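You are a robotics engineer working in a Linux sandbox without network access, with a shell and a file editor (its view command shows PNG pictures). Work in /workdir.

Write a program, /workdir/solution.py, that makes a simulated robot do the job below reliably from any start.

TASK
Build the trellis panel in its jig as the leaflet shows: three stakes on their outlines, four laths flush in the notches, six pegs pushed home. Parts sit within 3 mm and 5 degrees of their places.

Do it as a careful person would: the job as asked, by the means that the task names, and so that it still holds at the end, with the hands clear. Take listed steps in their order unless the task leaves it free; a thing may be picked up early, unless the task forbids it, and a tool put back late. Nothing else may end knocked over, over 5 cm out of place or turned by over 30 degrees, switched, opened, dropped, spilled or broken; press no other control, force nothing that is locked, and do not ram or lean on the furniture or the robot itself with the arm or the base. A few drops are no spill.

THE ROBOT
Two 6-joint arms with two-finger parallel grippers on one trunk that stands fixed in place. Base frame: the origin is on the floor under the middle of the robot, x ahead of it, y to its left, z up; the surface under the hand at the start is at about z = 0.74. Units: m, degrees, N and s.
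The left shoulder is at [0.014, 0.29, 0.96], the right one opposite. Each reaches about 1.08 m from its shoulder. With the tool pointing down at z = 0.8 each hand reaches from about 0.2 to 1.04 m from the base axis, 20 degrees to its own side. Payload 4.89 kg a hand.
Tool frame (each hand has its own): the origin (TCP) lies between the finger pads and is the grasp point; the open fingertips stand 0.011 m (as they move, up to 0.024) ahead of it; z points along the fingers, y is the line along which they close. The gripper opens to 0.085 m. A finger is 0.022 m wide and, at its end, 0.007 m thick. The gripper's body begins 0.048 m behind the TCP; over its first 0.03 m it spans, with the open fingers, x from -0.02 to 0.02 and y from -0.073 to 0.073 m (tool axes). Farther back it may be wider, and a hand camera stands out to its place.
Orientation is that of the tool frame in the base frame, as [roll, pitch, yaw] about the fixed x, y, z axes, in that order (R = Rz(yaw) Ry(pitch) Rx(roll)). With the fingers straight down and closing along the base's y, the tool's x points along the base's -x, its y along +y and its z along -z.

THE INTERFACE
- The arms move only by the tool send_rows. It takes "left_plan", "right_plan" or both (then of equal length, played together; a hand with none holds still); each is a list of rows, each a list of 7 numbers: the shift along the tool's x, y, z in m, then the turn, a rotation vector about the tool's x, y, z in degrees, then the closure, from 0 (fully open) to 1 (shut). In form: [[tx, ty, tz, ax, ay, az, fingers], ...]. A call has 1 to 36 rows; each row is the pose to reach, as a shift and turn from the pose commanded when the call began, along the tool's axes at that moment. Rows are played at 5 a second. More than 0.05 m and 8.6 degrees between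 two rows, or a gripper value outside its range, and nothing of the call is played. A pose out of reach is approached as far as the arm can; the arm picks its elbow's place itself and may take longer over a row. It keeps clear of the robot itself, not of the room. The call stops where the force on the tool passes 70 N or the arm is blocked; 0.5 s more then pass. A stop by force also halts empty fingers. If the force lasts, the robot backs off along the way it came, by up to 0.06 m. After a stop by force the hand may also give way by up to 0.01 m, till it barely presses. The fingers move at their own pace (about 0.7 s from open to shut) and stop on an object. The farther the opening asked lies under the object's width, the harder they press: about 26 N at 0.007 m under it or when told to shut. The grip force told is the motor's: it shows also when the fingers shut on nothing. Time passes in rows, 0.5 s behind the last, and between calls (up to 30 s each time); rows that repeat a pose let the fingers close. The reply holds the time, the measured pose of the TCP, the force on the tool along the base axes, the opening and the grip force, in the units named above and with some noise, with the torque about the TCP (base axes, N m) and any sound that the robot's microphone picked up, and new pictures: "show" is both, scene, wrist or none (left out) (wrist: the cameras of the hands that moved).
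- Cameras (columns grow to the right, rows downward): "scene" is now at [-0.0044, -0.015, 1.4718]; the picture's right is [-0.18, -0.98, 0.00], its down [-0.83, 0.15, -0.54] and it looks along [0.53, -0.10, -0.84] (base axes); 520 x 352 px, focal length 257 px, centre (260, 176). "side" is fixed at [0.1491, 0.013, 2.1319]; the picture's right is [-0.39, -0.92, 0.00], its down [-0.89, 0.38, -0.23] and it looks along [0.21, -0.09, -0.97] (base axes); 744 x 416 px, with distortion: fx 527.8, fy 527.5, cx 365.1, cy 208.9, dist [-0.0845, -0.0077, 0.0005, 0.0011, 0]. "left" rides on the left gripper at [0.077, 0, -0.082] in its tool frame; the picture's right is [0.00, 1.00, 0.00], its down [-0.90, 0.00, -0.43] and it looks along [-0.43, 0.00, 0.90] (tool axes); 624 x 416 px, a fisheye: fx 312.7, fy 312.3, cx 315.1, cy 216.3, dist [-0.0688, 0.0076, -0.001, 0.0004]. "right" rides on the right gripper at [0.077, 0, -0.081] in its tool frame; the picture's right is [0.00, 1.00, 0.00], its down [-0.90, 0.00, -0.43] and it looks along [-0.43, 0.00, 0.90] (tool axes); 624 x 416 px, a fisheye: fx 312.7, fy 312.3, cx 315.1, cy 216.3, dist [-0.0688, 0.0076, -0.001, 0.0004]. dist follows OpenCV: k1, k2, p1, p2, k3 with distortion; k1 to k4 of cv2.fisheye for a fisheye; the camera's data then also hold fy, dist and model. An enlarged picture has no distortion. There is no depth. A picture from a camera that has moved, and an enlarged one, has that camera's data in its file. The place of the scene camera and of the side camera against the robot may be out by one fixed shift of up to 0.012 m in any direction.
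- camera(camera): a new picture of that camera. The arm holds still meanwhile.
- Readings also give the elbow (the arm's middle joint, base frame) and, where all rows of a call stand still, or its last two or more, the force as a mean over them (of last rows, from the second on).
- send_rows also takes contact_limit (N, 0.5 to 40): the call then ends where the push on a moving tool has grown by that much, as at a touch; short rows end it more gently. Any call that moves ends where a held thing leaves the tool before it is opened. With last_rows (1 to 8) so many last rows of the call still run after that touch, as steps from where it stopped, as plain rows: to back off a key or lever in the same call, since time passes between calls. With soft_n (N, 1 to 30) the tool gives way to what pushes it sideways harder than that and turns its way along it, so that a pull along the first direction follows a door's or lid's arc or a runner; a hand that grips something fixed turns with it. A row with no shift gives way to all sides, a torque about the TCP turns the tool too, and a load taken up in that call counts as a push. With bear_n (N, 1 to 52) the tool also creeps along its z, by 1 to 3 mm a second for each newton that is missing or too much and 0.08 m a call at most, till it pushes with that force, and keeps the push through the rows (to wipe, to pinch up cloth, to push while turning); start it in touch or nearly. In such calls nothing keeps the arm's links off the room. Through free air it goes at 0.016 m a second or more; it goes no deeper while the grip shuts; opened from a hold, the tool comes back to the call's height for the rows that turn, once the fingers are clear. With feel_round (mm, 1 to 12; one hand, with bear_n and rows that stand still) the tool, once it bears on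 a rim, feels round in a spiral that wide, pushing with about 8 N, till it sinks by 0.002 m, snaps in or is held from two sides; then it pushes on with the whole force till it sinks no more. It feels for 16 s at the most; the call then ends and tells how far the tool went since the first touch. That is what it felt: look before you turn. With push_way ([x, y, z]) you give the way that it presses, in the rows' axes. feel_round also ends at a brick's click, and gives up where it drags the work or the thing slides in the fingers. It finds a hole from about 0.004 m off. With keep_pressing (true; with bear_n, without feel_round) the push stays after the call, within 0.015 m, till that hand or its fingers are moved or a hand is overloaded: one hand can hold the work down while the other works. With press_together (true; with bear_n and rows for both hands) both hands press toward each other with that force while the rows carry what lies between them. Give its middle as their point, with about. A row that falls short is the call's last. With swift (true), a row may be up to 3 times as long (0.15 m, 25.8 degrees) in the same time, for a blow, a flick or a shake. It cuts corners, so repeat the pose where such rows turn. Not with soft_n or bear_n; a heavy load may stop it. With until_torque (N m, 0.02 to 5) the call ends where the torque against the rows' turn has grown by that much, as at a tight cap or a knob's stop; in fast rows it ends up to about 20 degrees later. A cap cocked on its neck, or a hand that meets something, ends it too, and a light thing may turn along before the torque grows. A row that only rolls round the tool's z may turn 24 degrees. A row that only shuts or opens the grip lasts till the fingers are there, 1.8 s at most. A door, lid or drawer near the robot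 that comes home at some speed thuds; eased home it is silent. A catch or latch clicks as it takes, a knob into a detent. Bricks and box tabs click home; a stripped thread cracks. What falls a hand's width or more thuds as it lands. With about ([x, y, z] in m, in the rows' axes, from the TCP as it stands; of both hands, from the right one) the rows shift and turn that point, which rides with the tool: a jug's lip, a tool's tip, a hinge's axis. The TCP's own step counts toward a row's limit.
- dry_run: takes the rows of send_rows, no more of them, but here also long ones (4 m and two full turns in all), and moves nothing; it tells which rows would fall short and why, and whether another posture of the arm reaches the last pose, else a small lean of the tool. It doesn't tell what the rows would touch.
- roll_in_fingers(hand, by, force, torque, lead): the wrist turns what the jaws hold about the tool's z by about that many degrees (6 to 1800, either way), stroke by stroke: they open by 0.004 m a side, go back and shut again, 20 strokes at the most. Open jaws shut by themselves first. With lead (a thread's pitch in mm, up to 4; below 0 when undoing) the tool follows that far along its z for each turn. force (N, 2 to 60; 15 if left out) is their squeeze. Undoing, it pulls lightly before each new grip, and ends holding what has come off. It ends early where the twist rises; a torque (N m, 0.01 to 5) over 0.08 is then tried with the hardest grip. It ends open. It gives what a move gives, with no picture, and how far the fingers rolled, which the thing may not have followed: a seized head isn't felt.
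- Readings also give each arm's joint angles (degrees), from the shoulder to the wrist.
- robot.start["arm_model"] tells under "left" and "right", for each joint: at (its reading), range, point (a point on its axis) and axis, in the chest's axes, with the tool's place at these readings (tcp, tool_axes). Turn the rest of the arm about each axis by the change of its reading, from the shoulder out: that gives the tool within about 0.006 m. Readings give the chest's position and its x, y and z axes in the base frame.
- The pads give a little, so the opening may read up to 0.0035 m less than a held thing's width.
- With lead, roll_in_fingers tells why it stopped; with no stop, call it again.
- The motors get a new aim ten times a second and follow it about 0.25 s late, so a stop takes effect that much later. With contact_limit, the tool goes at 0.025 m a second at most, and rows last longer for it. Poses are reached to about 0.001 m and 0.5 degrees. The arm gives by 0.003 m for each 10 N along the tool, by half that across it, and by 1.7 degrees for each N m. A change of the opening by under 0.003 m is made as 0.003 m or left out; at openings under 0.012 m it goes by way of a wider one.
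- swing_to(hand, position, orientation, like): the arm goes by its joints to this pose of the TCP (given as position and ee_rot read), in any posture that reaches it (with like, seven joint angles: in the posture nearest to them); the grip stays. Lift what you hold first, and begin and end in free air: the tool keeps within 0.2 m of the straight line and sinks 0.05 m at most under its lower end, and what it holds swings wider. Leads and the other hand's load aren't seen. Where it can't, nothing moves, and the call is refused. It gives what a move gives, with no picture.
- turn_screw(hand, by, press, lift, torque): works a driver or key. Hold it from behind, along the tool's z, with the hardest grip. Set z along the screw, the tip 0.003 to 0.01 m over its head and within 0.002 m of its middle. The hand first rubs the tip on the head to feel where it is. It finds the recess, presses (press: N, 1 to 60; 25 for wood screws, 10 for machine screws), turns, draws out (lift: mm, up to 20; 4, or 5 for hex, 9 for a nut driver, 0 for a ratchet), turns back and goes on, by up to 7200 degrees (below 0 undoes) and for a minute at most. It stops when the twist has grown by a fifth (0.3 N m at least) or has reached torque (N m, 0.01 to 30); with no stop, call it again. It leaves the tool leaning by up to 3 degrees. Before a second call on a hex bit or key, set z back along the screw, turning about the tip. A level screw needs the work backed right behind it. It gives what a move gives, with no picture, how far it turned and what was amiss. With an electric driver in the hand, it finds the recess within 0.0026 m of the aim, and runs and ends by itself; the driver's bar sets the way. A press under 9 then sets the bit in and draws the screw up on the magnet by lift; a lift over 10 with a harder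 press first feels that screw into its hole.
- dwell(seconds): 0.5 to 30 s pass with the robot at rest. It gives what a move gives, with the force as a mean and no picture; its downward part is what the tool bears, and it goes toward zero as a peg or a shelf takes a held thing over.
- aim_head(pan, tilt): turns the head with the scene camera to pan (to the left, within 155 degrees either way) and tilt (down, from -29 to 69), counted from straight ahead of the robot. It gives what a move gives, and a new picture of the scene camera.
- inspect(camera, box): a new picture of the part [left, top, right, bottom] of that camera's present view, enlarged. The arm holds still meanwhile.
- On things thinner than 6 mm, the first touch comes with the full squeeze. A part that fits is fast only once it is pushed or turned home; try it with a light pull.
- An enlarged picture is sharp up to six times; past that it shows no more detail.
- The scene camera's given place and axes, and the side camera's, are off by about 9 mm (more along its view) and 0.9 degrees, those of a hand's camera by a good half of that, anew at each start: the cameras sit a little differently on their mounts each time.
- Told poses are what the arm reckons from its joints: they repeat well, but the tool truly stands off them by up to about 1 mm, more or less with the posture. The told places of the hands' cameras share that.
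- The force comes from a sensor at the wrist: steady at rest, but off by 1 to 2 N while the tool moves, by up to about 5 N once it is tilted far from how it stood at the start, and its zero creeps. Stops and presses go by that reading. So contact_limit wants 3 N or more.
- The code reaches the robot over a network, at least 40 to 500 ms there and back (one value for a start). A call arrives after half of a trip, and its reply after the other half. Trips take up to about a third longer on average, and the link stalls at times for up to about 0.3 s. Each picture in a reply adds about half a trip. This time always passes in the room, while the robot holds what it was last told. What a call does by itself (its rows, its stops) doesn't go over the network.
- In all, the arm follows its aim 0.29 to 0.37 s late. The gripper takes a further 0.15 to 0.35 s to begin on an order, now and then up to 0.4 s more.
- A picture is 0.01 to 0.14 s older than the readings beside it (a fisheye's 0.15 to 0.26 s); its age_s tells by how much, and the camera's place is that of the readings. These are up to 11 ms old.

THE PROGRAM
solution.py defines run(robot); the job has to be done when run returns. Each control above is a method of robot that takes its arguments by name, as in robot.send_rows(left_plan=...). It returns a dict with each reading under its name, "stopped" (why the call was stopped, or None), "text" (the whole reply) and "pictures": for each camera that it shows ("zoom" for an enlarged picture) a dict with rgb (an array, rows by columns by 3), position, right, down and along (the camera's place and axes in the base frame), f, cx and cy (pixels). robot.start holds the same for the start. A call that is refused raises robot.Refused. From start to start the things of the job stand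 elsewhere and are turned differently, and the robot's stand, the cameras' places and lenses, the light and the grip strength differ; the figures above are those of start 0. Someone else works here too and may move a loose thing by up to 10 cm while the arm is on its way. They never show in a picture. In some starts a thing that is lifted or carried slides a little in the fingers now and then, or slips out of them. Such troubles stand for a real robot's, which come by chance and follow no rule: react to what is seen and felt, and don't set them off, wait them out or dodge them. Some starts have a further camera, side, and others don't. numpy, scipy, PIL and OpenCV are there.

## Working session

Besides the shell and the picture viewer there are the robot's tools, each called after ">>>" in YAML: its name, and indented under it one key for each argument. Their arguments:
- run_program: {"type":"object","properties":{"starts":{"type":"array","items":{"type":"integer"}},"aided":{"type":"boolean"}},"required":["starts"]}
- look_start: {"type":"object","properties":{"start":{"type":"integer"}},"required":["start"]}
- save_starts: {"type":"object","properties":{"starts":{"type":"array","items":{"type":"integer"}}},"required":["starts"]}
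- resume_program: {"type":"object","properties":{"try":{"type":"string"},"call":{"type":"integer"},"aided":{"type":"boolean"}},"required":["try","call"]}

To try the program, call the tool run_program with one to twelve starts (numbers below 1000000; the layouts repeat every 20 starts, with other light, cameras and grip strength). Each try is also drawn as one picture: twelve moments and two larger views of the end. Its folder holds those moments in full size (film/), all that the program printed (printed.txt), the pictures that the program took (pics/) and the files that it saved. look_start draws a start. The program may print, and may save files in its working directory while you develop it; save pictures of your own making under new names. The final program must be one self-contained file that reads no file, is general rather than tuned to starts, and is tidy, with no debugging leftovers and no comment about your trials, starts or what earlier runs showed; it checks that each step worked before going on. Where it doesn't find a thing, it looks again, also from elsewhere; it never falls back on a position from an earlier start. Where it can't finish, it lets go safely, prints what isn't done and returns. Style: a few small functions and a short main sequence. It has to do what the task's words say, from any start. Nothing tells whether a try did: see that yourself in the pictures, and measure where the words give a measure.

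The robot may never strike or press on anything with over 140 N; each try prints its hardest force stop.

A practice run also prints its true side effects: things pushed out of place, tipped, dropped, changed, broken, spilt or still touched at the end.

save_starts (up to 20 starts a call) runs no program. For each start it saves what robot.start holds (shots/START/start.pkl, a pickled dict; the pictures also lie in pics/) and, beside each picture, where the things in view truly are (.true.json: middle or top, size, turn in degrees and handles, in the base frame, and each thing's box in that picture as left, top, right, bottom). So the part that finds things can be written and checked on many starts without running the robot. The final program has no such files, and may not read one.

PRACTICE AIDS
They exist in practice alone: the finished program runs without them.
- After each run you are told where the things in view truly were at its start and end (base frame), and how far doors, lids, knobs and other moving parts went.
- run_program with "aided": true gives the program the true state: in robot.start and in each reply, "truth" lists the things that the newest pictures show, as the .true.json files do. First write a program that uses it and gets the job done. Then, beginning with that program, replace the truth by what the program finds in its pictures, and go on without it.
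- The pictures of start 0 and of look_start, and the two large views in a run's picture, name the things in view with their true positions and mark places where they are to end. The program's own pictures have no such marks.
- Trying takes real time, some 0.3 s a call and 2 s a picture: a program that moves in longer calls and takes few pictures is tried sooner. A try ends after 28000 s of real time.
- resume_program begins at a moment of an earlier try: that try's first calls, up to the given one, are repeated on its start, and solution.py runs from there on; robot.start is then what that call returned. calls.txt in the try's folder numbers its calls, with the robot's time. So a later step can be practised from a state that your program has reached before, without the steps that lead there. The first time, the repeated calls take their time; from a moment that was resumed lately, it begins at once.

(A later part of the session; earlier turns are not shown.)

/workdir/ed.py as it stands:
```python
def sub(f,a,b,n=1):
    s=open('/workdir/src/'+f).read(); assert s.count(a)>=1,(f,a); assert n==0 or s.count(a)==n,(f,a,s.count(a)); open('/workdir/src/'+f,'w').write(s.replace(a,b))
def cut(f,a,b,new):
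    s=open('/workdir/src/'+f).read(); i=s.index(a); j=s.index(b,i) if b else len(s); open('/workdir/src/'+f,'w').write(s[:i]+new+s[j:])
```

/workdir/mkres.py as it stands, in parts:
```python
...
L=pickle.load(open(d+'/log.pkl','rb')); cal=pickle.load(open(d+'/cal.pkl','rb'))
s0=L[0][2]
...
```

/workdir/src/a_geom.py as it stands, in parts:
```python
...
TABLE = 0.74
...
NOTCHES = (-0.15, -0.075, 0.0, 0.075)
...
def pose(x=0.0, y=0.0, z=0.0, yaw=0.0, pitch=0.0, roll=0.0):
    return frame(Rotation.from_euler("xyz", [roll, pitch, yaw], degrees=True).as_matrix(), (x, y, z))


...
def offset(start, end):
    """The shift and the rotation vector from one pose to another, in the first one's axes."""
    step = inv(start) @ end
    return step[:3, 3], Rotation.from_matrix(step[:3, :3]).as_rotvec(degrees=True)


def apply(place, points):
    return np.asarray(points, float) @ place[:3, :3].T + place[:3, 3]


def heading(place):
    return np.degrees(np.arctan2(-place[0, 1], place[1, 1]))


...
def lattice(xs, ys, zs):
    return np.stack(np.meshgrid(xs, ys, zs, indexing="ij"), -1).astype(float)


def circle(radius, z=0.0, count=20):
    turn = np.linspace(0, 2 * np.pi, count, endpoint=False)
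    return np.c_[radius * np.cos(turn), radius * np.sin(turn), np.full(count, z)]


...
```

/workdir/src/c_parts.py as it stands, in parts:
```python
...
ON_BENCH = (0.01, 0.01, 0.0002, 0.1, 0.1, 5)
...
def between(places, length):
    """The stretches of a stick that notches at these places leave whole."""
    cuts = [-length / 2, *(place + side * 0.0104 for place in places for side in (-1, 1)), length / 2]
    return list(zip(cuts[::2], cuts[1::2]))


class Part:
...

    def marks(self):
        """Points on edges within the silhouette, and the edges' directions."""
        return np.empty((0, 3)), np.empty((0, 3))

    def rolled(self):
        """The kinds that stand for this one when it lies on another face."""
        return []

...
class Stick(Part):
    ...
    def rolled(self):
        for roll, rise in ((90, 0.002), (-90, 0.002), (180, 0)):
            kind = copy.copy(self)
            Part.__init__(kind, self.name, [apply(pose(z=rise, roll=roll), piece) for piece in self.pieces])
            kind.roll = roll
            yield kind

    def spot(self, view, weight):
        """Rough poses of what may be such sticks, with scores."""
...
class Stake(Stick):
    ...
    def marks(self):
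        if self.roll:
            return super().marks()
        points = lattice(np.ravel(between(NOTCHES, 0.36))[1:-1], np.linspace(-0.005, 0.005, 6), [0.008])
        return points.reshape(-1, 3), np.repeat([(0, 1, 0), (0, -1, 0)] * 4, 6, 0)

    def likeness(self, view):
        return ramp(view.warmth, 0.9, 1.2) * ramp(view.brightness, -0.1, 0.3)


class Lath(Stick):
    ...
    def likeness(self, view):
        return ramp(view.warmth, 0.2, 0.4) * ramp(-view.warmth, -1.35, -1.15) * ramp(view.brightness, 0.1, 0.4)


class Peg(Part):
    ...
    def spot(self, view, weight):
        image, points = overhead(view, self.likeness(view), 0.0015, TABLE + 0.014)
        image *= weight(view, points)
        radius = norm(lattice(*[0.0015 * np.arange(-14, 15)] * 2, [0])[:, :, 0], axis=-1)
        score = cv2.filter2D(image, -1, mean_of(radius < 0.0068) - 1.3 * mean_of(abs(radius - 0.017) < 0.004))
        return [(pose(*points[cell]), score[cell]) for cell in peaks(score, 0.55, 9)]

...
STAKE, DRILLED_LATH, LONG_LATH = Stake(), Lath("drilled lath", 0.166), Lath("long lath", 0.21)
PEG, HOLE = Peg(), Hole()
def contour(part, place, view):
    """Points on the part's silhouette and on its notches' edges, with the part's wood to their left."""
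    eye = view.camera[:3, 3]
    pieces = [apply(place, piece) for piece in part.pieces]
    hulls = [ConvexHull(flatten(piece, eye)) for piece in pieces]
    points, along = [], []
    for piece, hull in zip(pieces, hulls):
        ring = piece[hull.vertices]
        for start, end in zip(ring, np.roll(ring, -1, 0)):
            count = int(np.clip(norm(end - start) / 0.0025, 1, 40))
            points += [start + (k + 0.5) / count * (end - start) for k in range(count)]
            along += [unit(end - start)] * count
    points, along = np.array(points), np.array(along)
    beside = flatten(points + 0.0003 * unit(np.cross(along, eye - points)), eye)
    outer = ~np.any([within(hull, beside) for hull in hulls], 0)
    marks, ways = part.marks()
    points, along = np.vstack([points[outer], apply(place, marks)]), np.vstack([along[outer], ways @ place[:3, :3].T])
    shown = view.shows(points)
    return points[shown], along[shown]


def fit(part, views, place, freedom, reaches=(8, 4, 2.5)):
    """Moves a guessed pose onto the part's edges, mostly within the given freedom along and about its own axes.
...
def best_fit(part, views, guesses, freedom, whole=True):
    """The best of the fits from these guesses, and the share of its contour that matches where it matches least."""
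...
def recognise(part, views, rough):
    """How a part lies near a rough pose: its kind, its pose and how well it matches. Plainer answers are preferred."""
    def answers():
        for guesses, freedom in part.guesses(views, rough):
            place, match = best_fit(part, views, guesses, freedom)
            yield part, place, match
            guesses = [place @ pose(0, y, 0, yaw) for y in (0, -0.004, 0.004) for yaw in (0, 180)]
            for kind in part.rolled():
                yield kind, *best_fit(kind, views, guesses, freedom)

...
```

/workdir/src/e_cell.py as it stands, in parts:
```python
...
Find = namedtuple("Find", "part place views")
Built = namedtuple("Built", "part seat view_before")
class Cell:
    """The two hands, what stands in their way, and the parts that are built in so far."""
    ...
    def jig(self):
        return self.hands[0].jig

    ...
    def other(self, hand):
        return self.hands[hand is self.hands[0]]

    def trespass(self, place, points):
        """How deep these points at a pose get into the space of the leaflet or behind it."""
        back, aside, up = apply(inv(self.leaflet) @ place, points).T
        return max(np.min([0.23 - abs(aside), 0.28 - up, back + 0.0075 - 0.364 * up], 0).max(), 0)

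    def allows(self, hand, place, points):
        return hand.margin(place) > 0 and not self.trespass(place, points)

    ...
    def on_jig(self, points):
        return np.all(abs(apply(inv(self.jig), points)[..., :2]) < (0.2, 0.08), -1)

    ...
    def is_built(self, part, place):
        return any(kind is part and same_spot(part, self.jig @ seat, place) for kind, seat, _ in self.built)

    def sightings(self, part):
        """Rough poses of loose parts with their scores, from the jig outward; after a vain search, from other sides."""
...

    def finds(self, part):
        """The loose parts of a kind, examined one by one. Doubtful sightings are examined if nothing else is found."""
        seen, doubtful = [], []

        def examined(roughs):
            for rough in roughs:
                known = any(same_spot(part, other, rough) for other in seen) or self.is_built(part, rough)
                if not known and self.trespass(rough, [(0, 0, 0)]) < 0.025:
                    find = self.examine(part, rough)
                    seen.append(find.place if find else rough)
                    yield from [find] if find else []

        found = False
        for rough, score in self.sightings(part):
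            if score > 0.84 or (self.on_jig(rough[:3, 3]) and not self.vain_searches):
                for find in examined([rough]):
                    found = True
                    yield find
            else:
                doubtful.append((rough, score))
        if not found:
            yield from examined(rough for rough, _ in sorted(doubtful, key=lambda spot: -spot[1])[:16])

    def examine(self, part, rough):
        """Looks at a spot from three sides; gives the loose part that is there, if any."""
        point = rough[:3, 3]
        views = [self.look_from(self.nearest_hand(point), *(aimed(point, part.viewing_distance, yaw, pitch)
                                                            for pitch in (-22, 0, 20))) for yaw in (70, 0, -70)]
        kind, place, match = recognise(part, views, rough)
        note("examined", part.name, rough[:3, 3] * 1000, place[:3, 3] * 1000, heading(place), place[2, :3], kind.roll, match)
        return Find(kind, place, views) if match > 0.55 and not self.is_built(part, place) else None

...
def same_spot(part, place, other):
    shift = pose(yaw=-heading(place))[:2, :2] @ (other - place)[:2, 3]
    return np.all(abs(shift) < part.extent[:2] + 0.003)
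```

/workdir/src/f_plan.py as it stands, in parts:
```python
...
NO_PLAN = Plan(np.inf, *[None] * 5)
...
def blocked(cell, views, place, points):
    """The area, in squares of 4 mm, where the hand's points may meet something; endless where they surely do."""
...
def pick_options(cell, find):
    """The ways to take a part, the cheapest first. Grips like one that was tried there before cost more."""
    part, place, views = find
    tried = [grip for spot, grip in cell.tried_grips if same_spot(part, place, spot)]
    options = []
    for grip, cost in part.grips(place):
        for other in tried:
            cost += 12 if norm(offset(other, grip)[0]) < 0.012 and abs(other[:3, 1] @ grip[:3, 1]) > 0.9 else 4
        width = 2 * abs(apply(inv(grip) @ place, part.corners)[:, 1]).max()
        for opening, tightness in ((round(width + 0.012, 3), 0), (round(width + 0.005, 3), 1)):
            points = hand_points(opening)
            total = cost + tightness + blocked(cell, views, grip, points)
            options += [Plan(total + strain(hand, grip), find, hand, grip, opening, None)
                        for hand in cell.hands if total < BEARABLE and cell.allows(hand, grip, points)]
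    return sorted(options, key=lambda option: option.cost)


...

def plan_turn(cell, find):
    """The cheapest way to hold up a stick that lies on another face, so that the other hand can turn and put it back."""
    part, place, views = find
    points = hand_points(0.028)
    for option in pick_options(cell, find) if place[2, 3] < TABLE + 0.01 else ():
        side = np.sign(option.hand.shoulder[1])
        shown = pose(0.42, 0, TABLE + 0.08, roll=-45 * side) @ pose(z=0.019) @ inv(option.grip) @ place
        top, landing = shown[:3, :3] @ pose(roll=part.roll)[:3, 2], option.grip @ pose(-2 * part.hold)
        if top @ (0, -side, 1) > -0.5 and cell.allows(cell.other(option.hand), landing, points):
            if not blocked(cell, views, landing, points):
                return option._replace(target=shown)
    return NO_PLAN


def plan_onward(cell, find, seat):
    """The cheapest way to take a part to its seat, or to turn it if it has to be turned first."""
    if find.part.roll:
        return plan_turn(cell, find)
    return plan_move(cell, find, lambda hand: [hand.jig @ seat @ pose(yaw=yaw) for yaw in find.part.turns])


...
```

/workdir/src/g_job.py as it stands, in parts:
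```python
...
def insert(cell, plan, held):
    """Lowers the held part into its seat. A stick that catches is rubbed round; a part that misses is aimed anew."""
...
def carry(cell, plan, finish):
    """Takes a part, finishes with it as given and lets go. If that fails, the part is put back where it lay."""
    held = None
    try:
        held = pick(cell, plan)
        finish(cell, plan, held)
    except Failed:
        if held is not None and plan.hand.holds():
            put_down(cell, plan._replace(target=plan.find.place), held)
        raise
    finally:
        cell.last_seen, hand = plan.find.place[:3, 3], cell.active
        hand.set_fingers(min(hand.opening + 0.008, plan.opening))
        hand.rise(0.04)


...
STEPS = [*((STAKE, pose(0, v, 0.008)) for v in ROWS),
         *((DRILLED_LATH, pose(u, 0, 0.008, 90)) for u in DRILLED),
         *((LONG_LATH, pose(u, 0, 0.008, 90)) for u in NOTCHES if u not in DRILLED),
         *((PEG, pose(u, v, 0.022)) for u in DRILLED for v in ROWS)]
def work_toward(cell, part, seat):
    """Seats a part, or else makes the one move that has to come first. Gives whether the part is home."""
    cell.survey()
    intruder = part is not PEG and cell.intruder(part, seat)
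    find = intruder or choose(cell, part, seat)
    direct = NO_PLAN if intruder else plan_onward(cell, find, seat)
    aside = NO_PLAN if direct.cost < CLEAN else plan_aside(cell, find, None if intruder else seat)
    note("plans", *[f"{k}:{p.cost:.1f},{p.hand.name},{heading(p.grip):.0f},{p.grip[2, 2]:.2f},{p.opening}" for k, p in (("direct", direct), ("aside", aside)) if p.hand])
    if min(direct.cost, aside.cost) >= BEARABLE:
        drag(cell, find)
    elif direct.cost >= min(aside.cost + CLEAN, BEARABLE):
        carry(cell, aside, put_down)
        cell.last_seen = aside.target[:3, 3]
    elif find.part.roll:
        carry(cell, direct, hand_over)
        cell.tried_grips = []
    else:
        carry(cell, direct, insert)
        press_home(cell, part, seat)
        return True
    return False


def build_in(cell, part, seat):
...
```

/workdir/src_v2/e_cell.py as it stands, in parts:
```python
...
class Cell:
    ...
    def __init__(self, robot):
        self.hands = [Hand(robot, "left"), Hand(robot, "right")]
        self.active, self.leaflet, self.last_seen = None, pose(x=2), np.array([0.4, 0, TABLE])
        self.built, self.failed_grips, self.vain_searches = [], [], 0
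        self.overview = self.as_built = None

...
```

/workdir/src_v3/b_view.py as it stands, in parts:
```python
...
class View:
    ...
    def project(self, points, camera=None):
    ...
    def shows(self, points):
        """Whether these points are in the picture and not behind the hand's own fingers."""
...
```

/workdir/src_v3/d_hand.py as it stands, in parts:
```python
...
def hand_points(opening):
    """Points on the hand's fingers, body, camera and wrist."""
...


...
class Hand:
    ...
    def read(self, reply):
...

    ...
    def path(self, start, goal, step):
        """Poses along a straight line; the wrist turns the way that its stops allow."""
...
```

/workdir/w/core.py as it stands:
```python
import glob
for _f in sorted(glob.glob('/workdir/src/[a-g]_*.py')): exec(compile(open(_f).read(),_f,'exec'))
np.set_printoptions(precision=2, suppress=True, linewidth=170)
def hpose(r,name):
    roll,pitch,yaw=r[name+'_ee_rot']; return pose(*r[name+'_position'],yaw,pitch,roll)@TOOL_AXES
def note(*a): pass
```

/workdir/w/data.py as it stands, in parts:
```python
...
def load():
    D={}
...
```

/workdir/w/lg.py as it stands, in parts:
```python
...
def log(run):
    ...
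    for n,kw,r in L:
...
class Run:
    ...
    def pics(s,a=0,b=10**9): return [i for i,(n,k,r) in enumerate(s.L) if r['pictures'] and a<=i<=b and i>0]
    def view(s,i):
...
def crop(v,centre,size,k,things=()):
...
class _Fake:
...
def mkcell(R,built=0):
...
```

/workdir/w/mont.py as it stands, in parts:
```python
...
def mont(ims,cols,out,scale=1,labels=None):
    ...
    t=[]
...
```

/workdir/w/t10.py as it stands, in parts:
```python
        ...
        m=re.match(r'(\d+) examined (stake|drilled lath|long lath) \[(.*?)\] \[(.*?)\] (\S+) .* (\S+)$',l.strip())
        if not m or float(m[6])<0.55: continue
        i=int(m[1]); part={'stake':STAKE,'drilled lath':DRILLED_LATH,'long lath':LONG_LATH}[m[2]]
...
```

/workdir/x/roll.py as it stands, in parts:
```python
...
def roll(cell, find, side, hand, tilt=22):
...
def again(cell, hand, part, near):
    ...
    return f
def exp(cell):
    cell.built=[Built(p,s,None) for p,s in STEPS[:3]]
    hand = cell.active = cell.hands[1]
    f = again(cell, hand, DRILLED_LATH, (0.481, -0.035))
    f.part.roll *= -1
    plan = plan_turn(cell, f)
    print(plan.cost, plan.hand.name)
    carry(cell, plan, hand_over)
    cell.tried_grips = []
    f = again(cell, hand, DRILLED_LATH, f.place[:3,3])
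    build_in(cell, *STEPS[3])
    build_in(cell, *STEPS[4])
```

```bash
cd /workdir; cut -c1-150 runs/027_start21/notes.txt; tail -1 runs/027_start21/calls.txt
```

```text
8 examined drilled lath [481. -35. 748.] [480.62 -35.59 747.8 ] -112.937 [-0.  0.  1.] 90 0.912
12 hover 0.985
18 grip 0.713 0.016 25.5
33 taken over [-0.04 -0.27 -0.02] 0.02 [1.8, -2.1, 1.9]
51 examined drilled lath [482. -35. 748.] [481.22 -35.1  747.83] 67.671 [ 0. -0.  1.] 180 0.965
63 examined drilled lath [641.25 207.75 748.  ] [640.42 207.69 747.94] 179.46 [ 0. -0.  1.] 0 0.131
75 examined drilled lath [636.44 447.24 748.  ] [637.78 445.15 747.87] -83.438 [0. 0. 1.] 0 0.872
75 plans direct:0.7,left,-83,1.00,0.032
78 hover 1.0
84 grip 0.402 0.02 25.5
89 in hand [-0.07  0.71  0.46] [ 0.    0.34 -0.05] 0.814
94 lowered [-0.31  0.47  0.16]
105 pressed 8 -0.097 1.5
113 pressed 8 -0.198 0.5
128 examined drilled lath [664.82 325.65 748.  ] [653.73 324.69 747.8 ] 4.436 [-0.  0.  1.] 0 0.319
142 examined drilled lath [643.16 206.11 748.  ] [640.23 207.77 748.02] 179.438 [ 0. -0.  1.] 0 0.204
147 FAILED no loose drilled lath was found
160 examined drilled lath [612.42 324.04 748.  ] [609.72 321.29 747.98] 4.428 [-0.    0.02  1.  ] 0 0.238
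170 examined drilled lath [634.26 207.47 748.  ] [640.23 208.05 747.29] -0.444 [-0.01 -0.02  1.  ] 180 0.375
184 examined drilled lath [618.42  54.04 748.  ] [619.76  54.55 747.95] 89.719 [ 0. -0.  1.] 0 0.182
191 examined drilled lath [ 417.86 -451.9   748.  ] [ 417.86 -451.9   748.  ] 87.5 [0. 0. 1.] 0 0
197 examined drilled lath [669.3  -56.49 748.  ] [657.04 -48.73 776.39] 89.999 [ 0.01 -0.03  1.  ] 0 0.242
203 examined drilled lath [615.3  -53.49 748.  ] [620.13 -56.89 747.86] 89.934 [-0. -0.  1.] 0 0.155
203 FAILED no loose drilled lath was found
226 examined drilled lath [609.62 320.99 748.  ] [609.84 321.21 747.92] 4.429 [-0.  0.  1.] 0 0.196
232 examined drilled lath [640.27 206.99 748.  ] [640.45 206.75 745.82] -0.572 [-0.   -0.07  1.  ] 90 0.293
232 FAILED no loose drilled lath was found
232 end 1582.3
636 1582.3 s send_rows
```

```bash
cd /workdir/w; cat > t9.py <<'E'
from lg import *
import re
R=Run('027_start21'); ims=[]
for i in R.pics(52,147):
    v=R.view(i)
    if v.camera[2,3]>1.05 and v.shows(np.array([[0.482,-0.035,0.75]]))[0]:
        import core
        old=core.peaks; core.peaks=lambda s,l,a: old(s,0.3,a)
        print(i,[(np.round(p[:2,3]*1000),round(heading(p)),round(float(s),2)) for p,s in DRILLED_LATH.spot(v,lambda v,p:1) if norm(p[:2,3]-(0.482,-0.035))<0.05]); core.peaks=old
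        if len(ims)<1: ims.append(crop(v,(0.482,-0.035,0.75),200,4)); im=np.uint8(DRILLED_LATH.likeness(v)*255); v.picture['rgb']=np.dstack([im]*3); ims.append(crop(v,(0.482,-0.035,0.75),200,4))
R=Run('019_start24')
l=[l for l in open(R.dir+'/notes.txt') if 'examined stake' in l][1]
m=re.match(r'(\d+) examined (stake) \[(.*?)\] \[(.*?)\] (\S+) .* (\S+)$',l.strip())
V=[R.view(k) for k in R.pics(0,int(m[1]))[-3:]]; p=np.array(m[4].split(),float)/1000
P=best_fit(STAKE,V,[pose(*p[:2],0.748,float(m[5]))],ON_BENCH)[0]
for v in V[:2]:
    pl,pts,hits=fit(STAKE,[v],P,(1e-5,)*6,(2,))
    im=cv2.resize(v.picture['rgb'],None,fx=4,fy=4,interpolation=cv2.INTER_CUBIC)
    for q,h in zip(v.project(apply(pl,pts)),hits): cv2.circle(im,tuple(np.int32((q+.5)*4*16-8)),24,(0,255,0) if h else (255,0,255),-1,cv2.LINE_AA,4)
    c=np.clip(v.project(P[:3,3]),100,np.array([524,316])); x,y=np.int32((c-100)*4); ims.append(im[y:y+800,x:x+800])
mont(ims,2,'a.png')
E
python t9.py
```

```text
55 [(array([470., -65.]), 72, 0.55), (array([479., -35.]), 68, 0.75), (array([494.,  -5.]), 68, 0.57)]
69 [(array([468., -69.]), 70, 0.54), (array([477., -33.]), 68, 0.68), (array([492.,  -6.]), 68, 0.56)]
130 [(array([468., -71.]), 70, 0.54), (array([477., -35.]), 68, 0.68), (array([495.,  -5.]), 68, 0.59)]
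135 [(array([478., -37.]), 68, 0.74), (array([493.,  -4.]), 68, 0.56)]
147 [(array([483., -31.]), 68, 0.76), (array([495.,  -1.]), 65, 0.57)]
```

View /workdir/w/a.png

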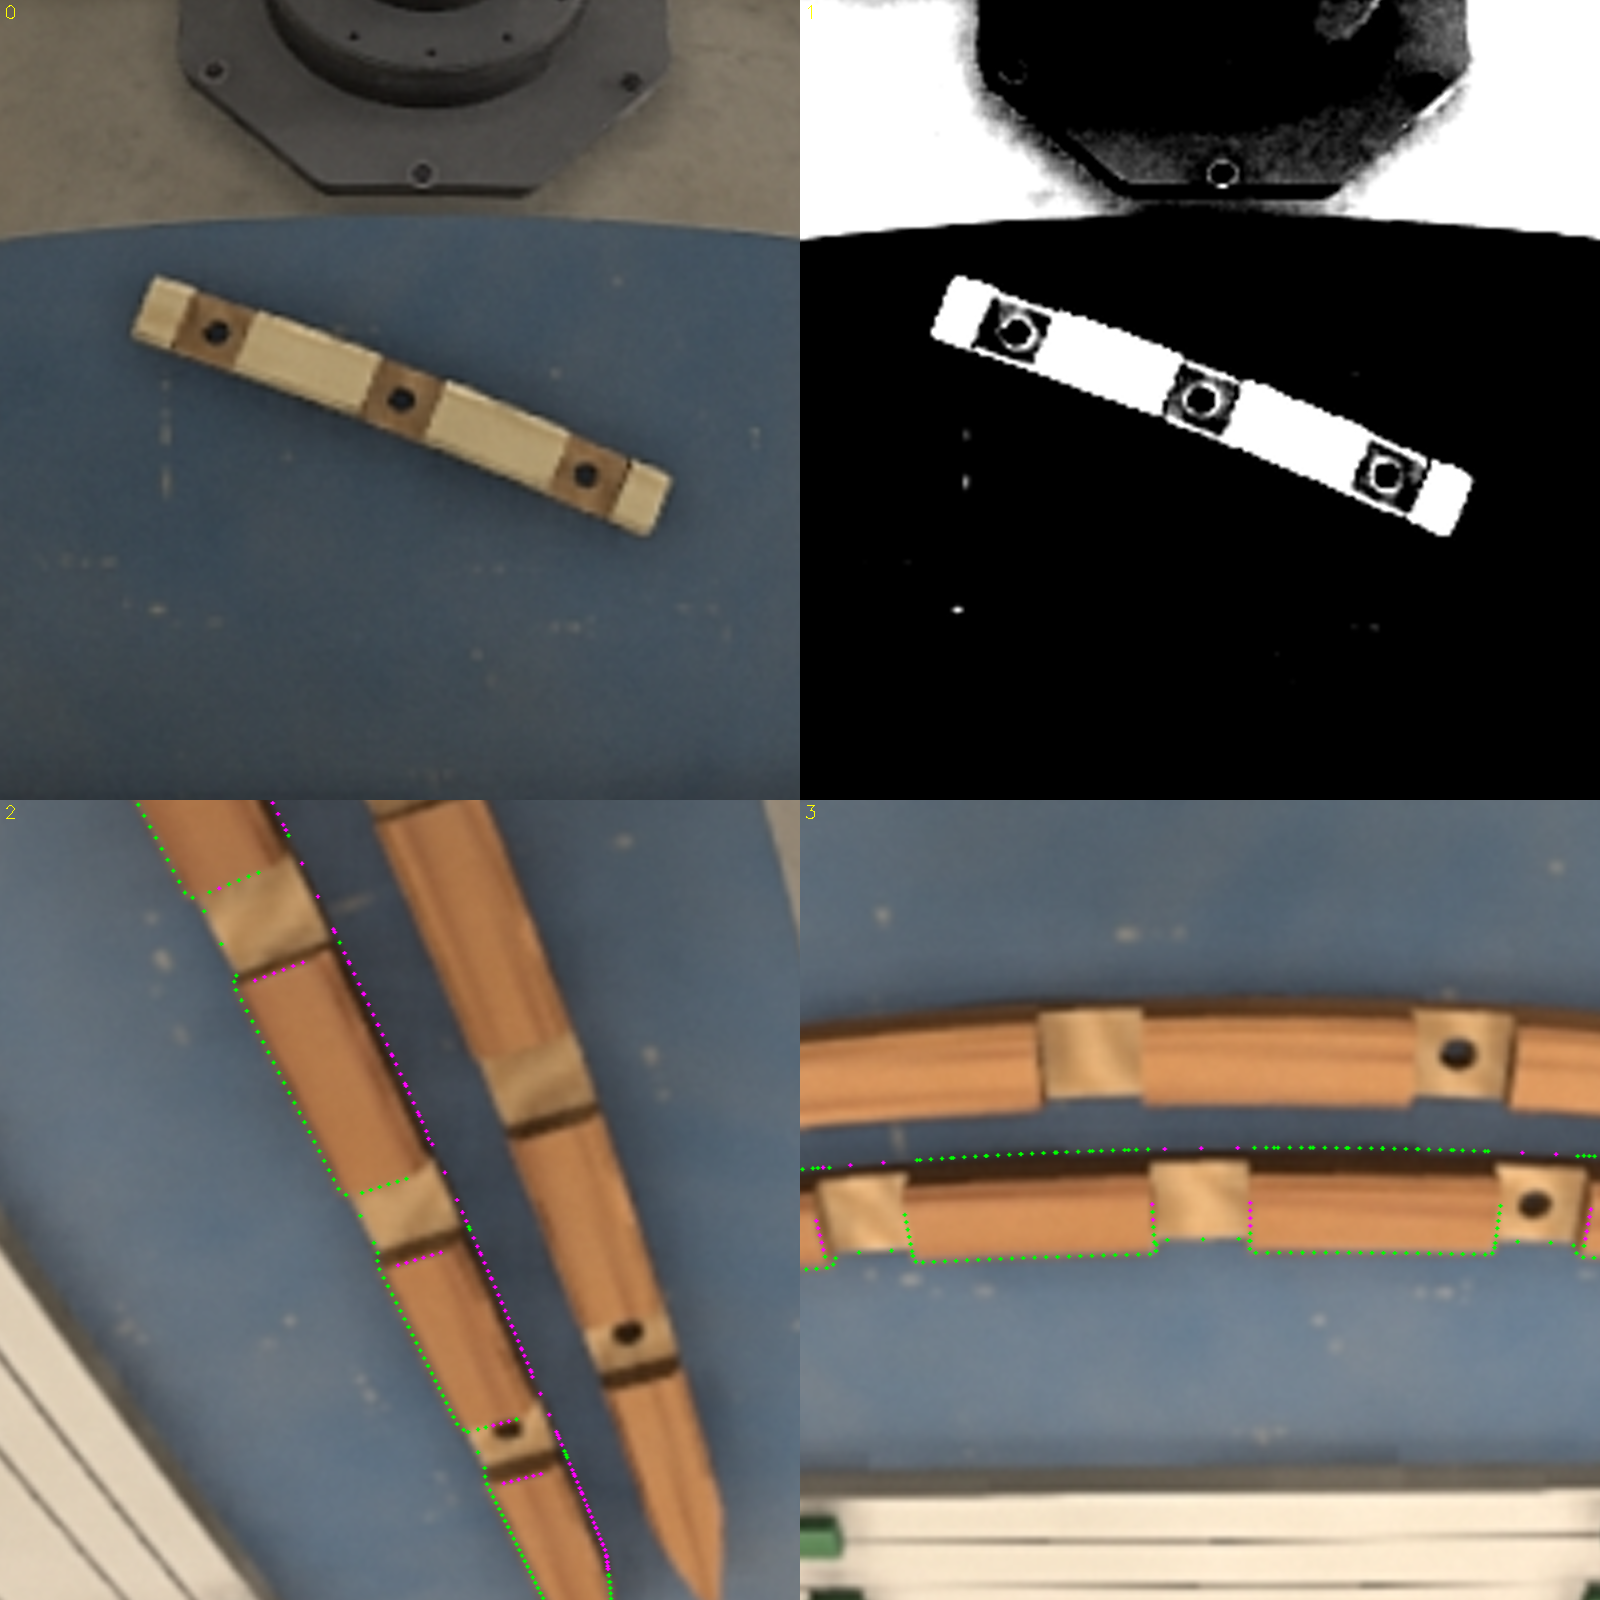

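```bash
cd /workdir; python - <<'E'
import sys; sys.path.insert(0,'/workdir')
from ed import *
cut('e_cell.py','    def finds(','    def examine(','''    def finds(self, part):
        """The loose parts of a kind, examined one by one. Doubtful sightings are examined if nothing else is found."""
        seen, doubtful, found = [], [], False

        def candidates():
            for rough, score in self.sightings(part):
                if score > 0.84 or (self.on_jig(rough[:3, 3]) and not self.vain_searches):
                    yield rough
                else:
                    doubtful.append((rough, score))
            limit = len(seen) + 12
            doubtful.sort(key=lambda spot: -spot[1])
            yield from (rough for rough, _ in doubtful if not found and len(seen) < limit)

        for rough in candidates():
            known = any(same_spot(part, other, rough) for other in seen) or self.is_built(part, rough)
            if not known and self.trespass(rough, [(0, 0, 0)]) < 0.025:
                find = self.examine(part, rough)
                seen.append(find.place if find else rough)
                if find:
                    found = True
                    yield find

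''')
sub('c_parts.py','''    marks, ways = part.marks()
''','''    marks, ways = part.marks(apply(inv(place), eye))
''')
sub('c_parts.py','''    def marks(self):
        """Points on edges within the silhouette, and the edges' directions."""''','''    def marks(self, eye):
        """Points on edges that show within the silhouette, and the edges' directions."""''')
cut('c_parts.py','''    def marks(self):
        if self.roll''','    def likeness','''    def marks(self, eye):
        """The top edges of those walls of the notches that face away from the eye."""
        points = lattice(np.ravel(between(NOTCHES, 0.36))[1:-1], np.linspace(-0.005, 0.005, 6), [0.008]).reshape(-1, 3)
        ways = np.repeat([(0, 1, 0), (0, -1, 0)] * 4, 6, 0)
        shown = (ways[:, 1] * (points[:, 0] - eye[0]) > 0) & (self.roll == 0)
        return points[shown], ways[shown]

''')
sub('f_plan.py','shown = pose(0.42, 0, TABLE + 0.08, roll=-45 * side) @ pose(z=0.019) @ inv(option.grip) @ place','''meeting = pose(cell.jig[0, 3] - 0.15, 0, TABLE + 0.08, roll=-45 * side) @ pose(z=0.019)
        shown = meeting @ inv(option.grip) @ place''')
E
sh mk.sh; cd w; sed -i 's/(stake|drilled lath|long lath) \\\[(.\*?)\\\] \\\[/(stake|drilled lath|long lath) \\[(.*?)\\] \\[/' t10.py; sed -i "s/if not m or float(m\[6\])<0.55: continue/if not m or float(m[6])<0.55 or (os.environ.get('S') and m[2]!='stake'): continue/" t10.py; S=1 python t10.py 019_start24 019_start26 019_start33 019_start35 019_start37 019_start39
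```

```text
019_start24 s 0.78>80/33/34/58 | s 0.68>72/39/27/52 | s 0.78>78/32/31/54
019_start26 s 0.63>72/32/32/55 | s 0.83>80/30/41/47 | s 0.75>84/32/36/56 | s 0.82>79/26/35/47
019_start33 s 0.69>76/36/37/60 | s 0.72>75/20/17/55 | s 0.70>69/35/17/47
019_start35 s 0.83>76/37/28/55 | s 0.80>82/32/35/65 | s 0.71>73/36/30/52
019_start37 s 0.68>73/40/31/52 | s 0.86>76/37/34/53 | s 0.75>78/40/33/51
019_start39 s 0.69>77/36/35/63 | s 0.82>79/33/33/59 | s 0.91>77/27/31/81
```

```bash
cd /workdir; python - <<'E'
import sys; sys.path.insert(0,'/workdir')
from ed import *
sub('c_parts.py','for kind in part.rolled():\n','for kind in part.rolled() if match < 0.6 else ():\n')
s=open('x/roll.py').read()
s=s[:s.index('def exp')]+'''def exp(cell):
    hand = cell.active = cell.hands[1]
    f = again(cell, hand, STAKE, (0.476, -0.023))
    for k in range(2):
        if f.part.roll: f.part.roll *= -1
        plan = plan_turn(cell, f)
        print(plan.cost, plan.hand.name)
        carry(cell, plan, hand_over)
        cell.tried_grips = []
        f = again(cell, hand, STAKE, f.place[:3,3])
    for k in range(3): build_in(cell, *STEPS[k])
'''
open('x/roll.py','w').write(s)
E
python mkres.py 019_start21 47 x/roll.py
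```

```text
(no output)
```

>>> resume_program:
  try: "019_start21"
  call: 47
  aided: true

```text
start 21: the program crashed; ended at 2021 s after 725 calls; force stops 0; side effects: none; picture: runs/028_start21/film.png
truly, at the start (base frame, m): notched stake middle [0.476, -0.023, 0.748], turned -90.0 degrees; notched stake middle [0.519, 0.055, 0.748], turned -91.0 degrees; notched stake middle [0.57, -0.002, 0.748], turned -89.0 degrees; drilled lath middle [0.646, 0.262, 0.748], turned 0.0 degrees; long lath middle [0.663, 0.208, 0.748], turned -1.0 degrees; long lath middle [0.632, 0.322, 0.748], turned 5.0 degrees; drilled lath middle [0.638, 0.445, 0.748], turned -83.0 degrees; wooden peg middle [0.524, -0.345, 0.754], turned 81.0 degrees; wooden peg middle [0.454, -0.258, 0.754], turned 140.0 degrees; wooden peg middle [0.517, -0.196, 0.754], turned 116.0 degrees; wooden peg middle [0.571, -0.28, 0.754], turned 89.0 degrees; wooden peg middle [0.804, -0.126, 0.754], turned 89.0 degrees; wooden peg middle [0.874, -0.259, 0.754], turned 88.0 degrees; peg holder middle [0.665, -0.34, 0.751], turned -90.0 degrees; wooden mallet middle [1.03, -0.45, 0.77], turned -78.0 degrees
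truly, at the end (base frame, m): notched stake middle [0.528, 0.069, 0.748], turned 90.0 degrees; notched stake middle [0.698, -0.04, 0.76], turned -90.0 degrees; notched stake middle [0.758, -0.04, 0.76], turned -90.0 degrees; drilled lath middle [0.646, 0.262, 0.748], turned 0.0 degrees; long lath middle [0.663, 0.208, 0.748], turned -1.0 degrees; long lath middle [0.632, 0.322, 0.748], turned 5.0 degrees; drilled lath middle [0.638, 0.445, 0.748], turned -83.0 degrees; wooden peg middle [0.524, -0.345, 0.754], turned 81.0 degrees; wooden peg middle [0.454, -0.258, 0.754], turned 140.0 degrees; wooden peg middle [0.517, -0.196, 0.754], turned 116.0 degrees; wooden peg middle [0.571, -0.28, 0.754], turned 89.0 degrees; wooden peg middle [0.804, -0.126, 0.754], turned 89.0 degrees; wooden peg middle [0.874, -0.259, 0.754], turned 88.0 degrees
8 0 [0.476, -0.023, 0.748] -90.0 0
1.8589772799178035 left
51 90 [0.477, -0.023, 0.75] -88.0 90
0.35464796090223494 left
94 180 [0.477, -0.023, 0.748] -89.0 180
Traceback (most recent call last):
  File "solution.py", line 1314, in run
    try: _run(rec)
         ~~~~^^^^^
  File "solution.py", line 1327, in _run
    exp(cell)
    ~~~^^^^^^
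  File "solution.py", line 1361, in exp
    for k in range(3): build_in(cell, *STEPS[k])
                       ~~~~~~~~^^^^^^^^^^^^^^^^^
  File "solution.py", line 1244, in build_in
    raise Failed(f"a {part.name} could not be built in")
<run_path>.Failed: a stake could not be built in
```

```bash
cd /workdir; cut -c1-150 runs/028_start21/notes.txt | grep -v "pressed\|hover\| grip"; tail -1 runs/028_start21/calls.txt
```

```text
8 examined stake [476. -23. 748.] [475.52 -23.55 747.9 ] 90.256 [ 0. -0.  1.] 0 0.746
33 taken over [-0.58 -0.25 -0.52] 0.015 [1.5, -2.1, 0.9]
51 examined stake [477. -23. 748.] [476.74 -23.43 747.82] 91.338 [-0. -0.  1.] 90 0.903
76 taken over [ 0.04 -0.7  -0.44] 0.02 [1.2, -2.0, 1.6]
94 examined stake [477. -23. 748.] [475.89 -23.5  747.67] 91.29 [ 0. -0.  1.] 180 0.686
102 examined stake [569.4   -5.42 748.  ] [570.04  -1.65 747.97] 91.002 [ 0. -0.  1.] 0 0.743
102 plans direct:0.7,left,-89,1.00,0.032
117 in hand [ 0.06 -0.22  0.37] [ 0.    0.4  -0.12] 0.951
122 lowered [ 0.16  0.17 -0.05]
152 examined stake [520.56  54.21 748.  ] [518.73  55.31 747.99] 88.692 [ 0. -0.  1.] 0 0.807
152 plans direct:0.7,right,89,1.00,0.032
167 in hand [-0.26  0.33 -0.32] [-0.    1.58 -0.07] 0.895
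172 lowered [ 0.38 -0.4   1.57]
203 examined stake [476.78 -23.95 748.  ] [475.94 -23.05 747.75] 91.262 [ 0. -0.  1.] 180 0.728
218 plans aside:0.7,left,-89,1.00,0.032
247 examined stake [527.32  74.02 748.  ] [527.25  70.21 747.73] -90.254 [0. 0. 1.] 180 0.693
267 plans aside:0.7,left,90,1.00,0.032
297 examined stake [477.08   3.54 748.  ] [476.04   0.43 747.73] -90.274 [0. 0. 1.] 180 0.756
315 plans aside:4.7,left,90,1.00,0.032
343 examined stake [527.2   73.07 748.  ] [527.33  69.72 747.75] -90.27 [0. 0. 1.] 180 0.659
363 plans
363 drag [-25.   0.   0.]
386 examined stake [505.21  71.27 748.  ] [503.71  70.26 747.73] -90.219 [0. 0. 1.] 180 0.791
402 plans
402 drag [-21.65 -12.5    0.  ]
425 examined stake [482.22  59.78 748.  ] [482.97  57.74 747.57] -90.786 [-0.  0.  1.] 180 0.807
441 plans aside:0.7,left,89,1.00,0.032
468 examined stake [553.84  -0.54 748.  ] [552.6    0.55 747.76] 89.636 [ 0. -0.  1.] 180 0.64
486 plans aside:0.7,left,90,1.00,0.032
511 examined stake [476.5   -1.45 748.  ] [477.18   0.34 747.8 ] 89.623 [ 0. -0.  1.] 180 0.774
529 plans aside:4.7,left,90,1.00,0.032
558 examined stake [525.45  70.93 748.  ] [526.56  69.73 747.8 ] -89.851 [0. 0. 1.] 180 0.724
578 plans
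578 drag [-25.   0.   0.]
601 examined stake [502.71  71.61 748.  ] [501.63  69.98 747.75] -90.701 [0. 0. 1.] 180 0.843
617 plans aside:0.7,left,89,1.00,0.032
644 examined stake [552.43  -2.8  748.  ] [552.36  -0.15 747.75] 89.859 [-0. -0.  1.] 180 0.716
662 plans aside:0.7,left,90,1.00,0.032
690 examined stake [475.77  -3.03 748.  ] [476.5    0.27 747.72] 89.746 [ 0. -0.  1.] 180 0.67
708 plans aside:0.7,left,90,1.00,0.032
725 end 2020.6
772 2020.6 s send_rows
```

```bash
cd /workdir; python - <<'E'
import sys; sys.path.insert(0,'/workdir')
from ed import *
cut('f_plan.py','def plan_turn','def plan_onward','''def plan_turn(cell, find):
    """The cheapest way to hold up a stick that lies on another face, so that the other hand can turn and put it back."""
    part, place, views = find
    points, plans = hand_points(0.032), [NO_PLAN]
    for option in pick_options(cell, find) if place[2, 3] < TABLE + 0.01 else ():
        side, landing = np.sign(option.hand.shoulder[1]), option.grip @ pose(-2 * part.hold)
        meeting = pose(cell.jig[0, 3] - 0.15, 0, TABLE + 0.08, roll=-45 * side) @ pose(z=0.019)
        shown = meeting @ inv(option.grip) @ place
        top = (shown @ pose(roll=part.roll))[:3, 2]
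        if top @ (0, -side, 1) > -0.5 and cell.allows(cell.other(option.hand), landing, points):
            plans.append(option._replace(cost=option.cost + 2 * blocked(cell, views, landing, points), target=shown))
    return min(plans, key=lambda plan: plan.cost)


''')
sub('g_job.py','''        finish(cell, plan, held)
    except''','''        finish(cell, plan, held)
        cell.failed_grips.pop()
    except''')
sub('g_job.py','''        carry(cell, direct, hand_over)
        cell.tried_grips = []
''','''        carry(cell, direct, hand_over)
''')
for f in ('e_cell.py','f_plan.py','g_job.py'): sub(f,'tried_grips','failed_grips',0)
sub('f_plan.py','Grips like one that was tried there before cost more','Grips like one that has failed there cost more')
sub('g_job.py','''    cell.failed_grips.append((place, grip))
''','')
sub('g_job.py','''        cell.failed_grips.pop()
    except Failed:
''','''    except Failed:
        cell.failed_grips.append((plan.find.place, plan.grip))
''')
s=open('x/roll.py').read()
s=s[:s.index('def exp')]+'''def exp(cell):
    cell.active = cell.hands[1]
    cell.built=[Built(p,s,None) for p,s in STEPS[:2]]
    build_in(cell, *STEPS[2])
'''
open('x/roll.py','w').write(s)
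E
sh mk.sh; cd w; python cl.py 028_start21 192 196; cat > t9.py <<'E'
from lg import *
R=Run('028_start21'); c=mkcell(R,2)
for i,p in ((203,(0.476,-0.023)),(247,(0.527,0.07)),(343,(0.527,0.07)),(425,(0.483,0.058))):
    V=[R.view(k) for k in R.pics(0,i)[-3:]]
    kind,place,m=recognise(STAKE,V,pose(*p,0.748,90)); pl=plan_turn(c,Find(kind,place,V)); print(kind.roll,m,pl.cost,pl.hand and pl.hand.name)
E
python t9.py
```

```text
192 r 1   [697.8  72.  819.2] hd 0 z [ 0.   -0.01  1.  ] 0.0 [0.1, 0.9, -0.4] 
193 r 7   [ 748.6  -39.3 1038.1] hd 0 z [0.17 0.   0.99] 0.0 [-0.4, 1.2, 0.4] 
194 r 3   [ 748.6  -39.2 1038.1] hd 0 z [0.17 0.01 0.99] 0.0851 [-1.0, 1.6, 0.7] 
195 r 2  P [ 748.6  -39.2 1038.1] hd 0 z [0.17 0.01 0.99] 0.0851 [-1.0, 1.5, 0.8] 
196 r 5   [ 569.3  -39.9 1026. ] hd 0 z [ 0.17 -0.    0.99] 0.0851 [-0.1, 1.2, 0.1] Traceback (most recent call last):
  File "/workdir/w/t9.py", line 2, in <module>
    R=Run('028_start21'); c=mkcell(R,2)
                            ~~~~~~^^^^^
  File "/workdir/w/lg.py", line 30, in mkcell
    c=Cell(_Fake(R.L[0][2]))
  File "/workdir/src/e_cell.py", line 16, in __init__
    self.hands = [Hand(robot, "left"), Hand(robot, "right")]
                  ~~~~^^^^^^^^^^^^^^^
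  File "/workdir/src/d_hand.py", line 28, in __init__
    self.mount = inv(self.pose) @ told_place(robot.start["pictures"][name])
                                             ~~~~~~~~~~~~~~~~~~~~~~~^^^^^^
KeyError: 'left'
```

```bash
cd /workdir/w; python - <<'E'
s=open('lg.py').read()
s=s.replace("c=Cell(_Fake(R.L[0][2]))","s0=R.L[0][2]\n    if 'left' not in s0['pictures'] or 'arm_model' not in s0: s0=pickle.load(open(sorted(glob.glob('/workdir/runs/0[1-9]*_'+R.dir.split('_')[-1]+'/log.pkl'))[0],'rb'))[0][2]\n    c=Cell(_Fake(s0))")
open('lg.py','w').write(s)
E
python t9.py; cd ..; python mkres.py 028_start21 192 x/roll.py 019_start21
```

```text
180 0.7159090909090909 0.6549555779640801 left
180 0.7023809523809523 0.6589798368121638 left
180 0.6818181818181818 0.3589250171077807 left
180 0.8063725490196079 0.3568584546498422 left
```

>>> resume_program:
  try: "028_start21"
  call: 239

```text
start 21: the program ran to its end; ended at 678 s after 50 calls; force stops 0; side effects: none; picture: runs/029_start21/film.png
truly, at the start (base frame, m): notched stake middle [0.476, -0.023, 0.748], turned -90.0 degrees; notched stake middle [0.519, 0.055, 0.748], turned -91.0 degrees; notched stake middle [0.57, -0.002, 0.748], turned -89.0 degrees; drilled lath middle [0.646, 0.262, 0.748], turned 0.0 degrees; long lath middle [0.663, 0.208, 0.748], turned -1.0 degrees; long lath middle [0.632, 0.322, 0.748], turned 5.0 degrees; drilled lath middle [0.638, 0.445, 0.748], turned -83.0 degrees; wooden peg middle [0.524, -0.345, 0.754], turned 81.0 degrees; wooden peg middle [0.454, -0.258, 0.754], turned 140.0 degrees; wooden peg middle [0.517, -0.196, 0.754], turned 116.0 degrees; wooden peg middle [0.571, -0.28, 0.754], turned 89.0 degrees; wooden peg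 middle [0.804, -0.126, 0.754], turned 89.0 degrees; wooden peg middle [0.874, -0.259, 0.754], turned 88.0 degrees; peg holder middle [0.665, -0.34, 0.751], turned -90.0 degrees; wooden mallet middle [1.03, -0.45, 0.77], turned -78.0 degrees
truly, at the end (base frame, m): notched stake middle [0.477, -0.023, 0.748], turned -89.0 degrees; notched stake middle [0.638, -0.04, 0.76], turned -90.0 degrees; notched stake middle [0.758, -0.04, 0.76], turned -90.0 degrees; drilled lath middle [0.646, 0.262, 0.748], turned 0.0 degrees; long lath middle [0.663, 0.208, 0.748], turned -1.0 degrees; long lath middle [0.632, 0.322, 0.748], turned 5.0 degrees; drilled lath middle [0.638, 0.445, 0.748], turned -83.0 degrees; wooden peg middle [0.524, -0.345, 0.754], turned 81.0 degrees; wooden peg middle [0.517, -0.196, 0.754], turned 116.0 degrees; wooden peg middle [0.571, -0.28, 0.754], turned 89.0 degrees; wooden peg middle [0.804, -0.126, 0.754], turned 89.0 degrees; wooden peg middle [0.874, -0.259, 0.754], turned 88.0 degrees; grooved post middle [0.508, 0.835, 0.811], turned 0.0 degrees; leaflet middle [0.998, 0.006, 0.873], turned -97.0 degrees; grooved post middle [0.582, 0.835, 0.811], turned 90.0 degrees; peg holder middle [0.665, -0.34, 0.751], turned -90.0 degrees
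```

```bash
cd /workdir; cut -c1-150 runs/029_start21/notes.txt | grep -v "pressed\| grip"; tail -1 runs/029_start21/calls.txt; grep -n "peg\|FAILED" runs/019_start28/notes.txt | sed -n '1,200p' | cut -c1-140 | tail -22
```

```text
11 examined stake [518.06  51.54 748.  ] [518.58  54.29 747.89] 88.729 [ 0. -0.  1.] 0 0.743
11 plans direct:0.7,right,89,1.00,0.032
15 hover 0.98
26 in hand [-0.41 -0.59  0.55] [-0.    0.18  0.02] 0.978
31 lowered [-0.03  0.18  0.05]
50 end 678.1
289 678.1 s send_rows
165:1008 examined peg [ 822.57 -260.65  754.  ] [ 819.98 -255.42  761.  ] 0.855 [ 0. -0.  1.] 0.882
166:1016 examined peg [740.58 -46.46 754.  ] [718.58 -56.49 769.16] -8.774 [-0.99  0.01  0.16] 0.266
167:1024 examined peg [555.77 -46.85 754.  ] [569.63 -61.03 767.6 ] 173.589 [-0.56  0.15  0.82] 0.247
168:1038 examined peg [737.96 -32.87 754.  ] [718.78 -54.73 765.97] -2.347 [-1.   -0.   -0.09] 0.263
169:1044 examined peg [ 736.46 -106.37  754.  ] [ 718.59 -129.69  766.11] -0.459 [-1.    0.   -0.09] 0.321
172:1049 FAILED neither hand gets at the part
173:1062 examined peg [ 823.54 -252.68  754.  ] [ 819.85 -255.3   761.09] 1.311 [-0.  0.  1.] 0.929
174:1069 examined peg [739.54 -45.68 754.  ] [722.51 -57.24 763.7 ] -179.405 [-1.    0.    0.01] 0.185
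175:1077 examined peg [556.06 -46.45 754.  ] [568.74 -62.1  767.34] 177.297 [-0.61  0.07  0.79] 0.171
176:1091 examined peg [736.77 -30.87 754.  ] [718.43 -55.4  764.42] -2.229 [-0.97 -0.01 -0.23] 0.304
179:1096 FAILED neither hand gets at the part
180:1106 examined peg [ 822.91 -261.76  754.  ] [ 819.87 -255.61  761.11] 1.003 [-0.  0.  1.] 0.987
181:1114 examined peg [739.39 -45.27 754.  ] [718.74 -54.26 765.36] -0.403 [-0.99  0.   -0.14] 0.359
182:1120 examined peg [553.39 -45.27 754.  ] [570.74 -64.03 764.08] 174.7 [-0.57  0.13  0.81] 0.221
183:1136 examined peg [736.03 -31.97 754.  ] [718.54 -56.36 769.69] -7.636 [-0.99  0.    0.14] 0.19
186:1141 FAILED neither hand gets at the part
187:1151 examined peg [ 822.01 -260.61  754.  ] [ 819.94 -255.62  761.23] 0.987 [0. 0. 1.] 0.931
188:1159 examined peg [740.73 -44.32 754.  ] [718.98 -54.65 766.71] -2.624 [-1.   -0.   -0.01] 0.192
189:1165 examined peg [554.73 -45.82 754.  ] [571.71 -65.87 762.31] 177.161 [-0.56  0.07  0.83] 0.192
190:1181 examined peg [737.15 -31.35 754.  ] [718.4  -56.11 769.3 ] -7.931 [-0.99  0.01  0.11] 0.354
191:1187 examined peg [ 737.15 -106.35  754.  ] [717.75 -99.42 769.13] 9.299 [-0.98 -0.01  0.17] 0.205
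194:1192 FAILED neither hand gets at the part
```

```bash
cd /workdir; python - <<'E'
s=open('x/roll.py').read()
s=s[:s.index('def exp')]+'''def exp(cell):
    cell.active = cell.hands[1]
    cell.built=[Built(p,s,None) for p,s in (STEPS[0], STEPS[2])]
    build_in(cell, *STEPS[1])
'''
open('x/roll.py','w').write(s)
E
python mkres.py 029_start21 50 x/roll.py 019_start21; cd w;  cat > t9.py <<'E'
from lg import *
import time
R=Run('019_start28'); c=mkcell(R,12)
V=[R.view(k) for k in R.pics(0,1106)[-3:]]
kind,place,m=recognise(PEG,V,pose(0.8229,-0.2617,0.754)); print(m,offset(c.leaflet,place)[0])
t=time.time(); f=Find(kind,place,V); O=pick_options(c,f); print(len(O),time.time()-t)
for o in O[:5]: print(o.cost,o.hand.name,heading(o.grip),o.grip[:3,2],o.opening)
t=time.time(); p=plan_onward(c,f,STEPS[12][1]); print(p.cost,time.time()-t)
E
python t9.py
```

```text
0.9868421052631579 [ 0.05 -0.28  0.02]
48 0.45217132568359375
2.1803073792140917 right 29.999999999999996 [-0.3  -0.17  0.94] 0.026
2.2403073792140917 right 45.000000000000014 [-0.24 -0.24  0.94] 0.025
2.3003073792140913 right 59.99999999999999 [-0.17 -0.3   0.94] 0.026
2.3003073792140913 right -59.99999999999999 [ 0.17 -0.3   0.94] 0.025
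2.360307379214092 right 75.0 [-0.09 -0.33  0.94] 0.026
2.2451691365232027 0.45409560203552246
```

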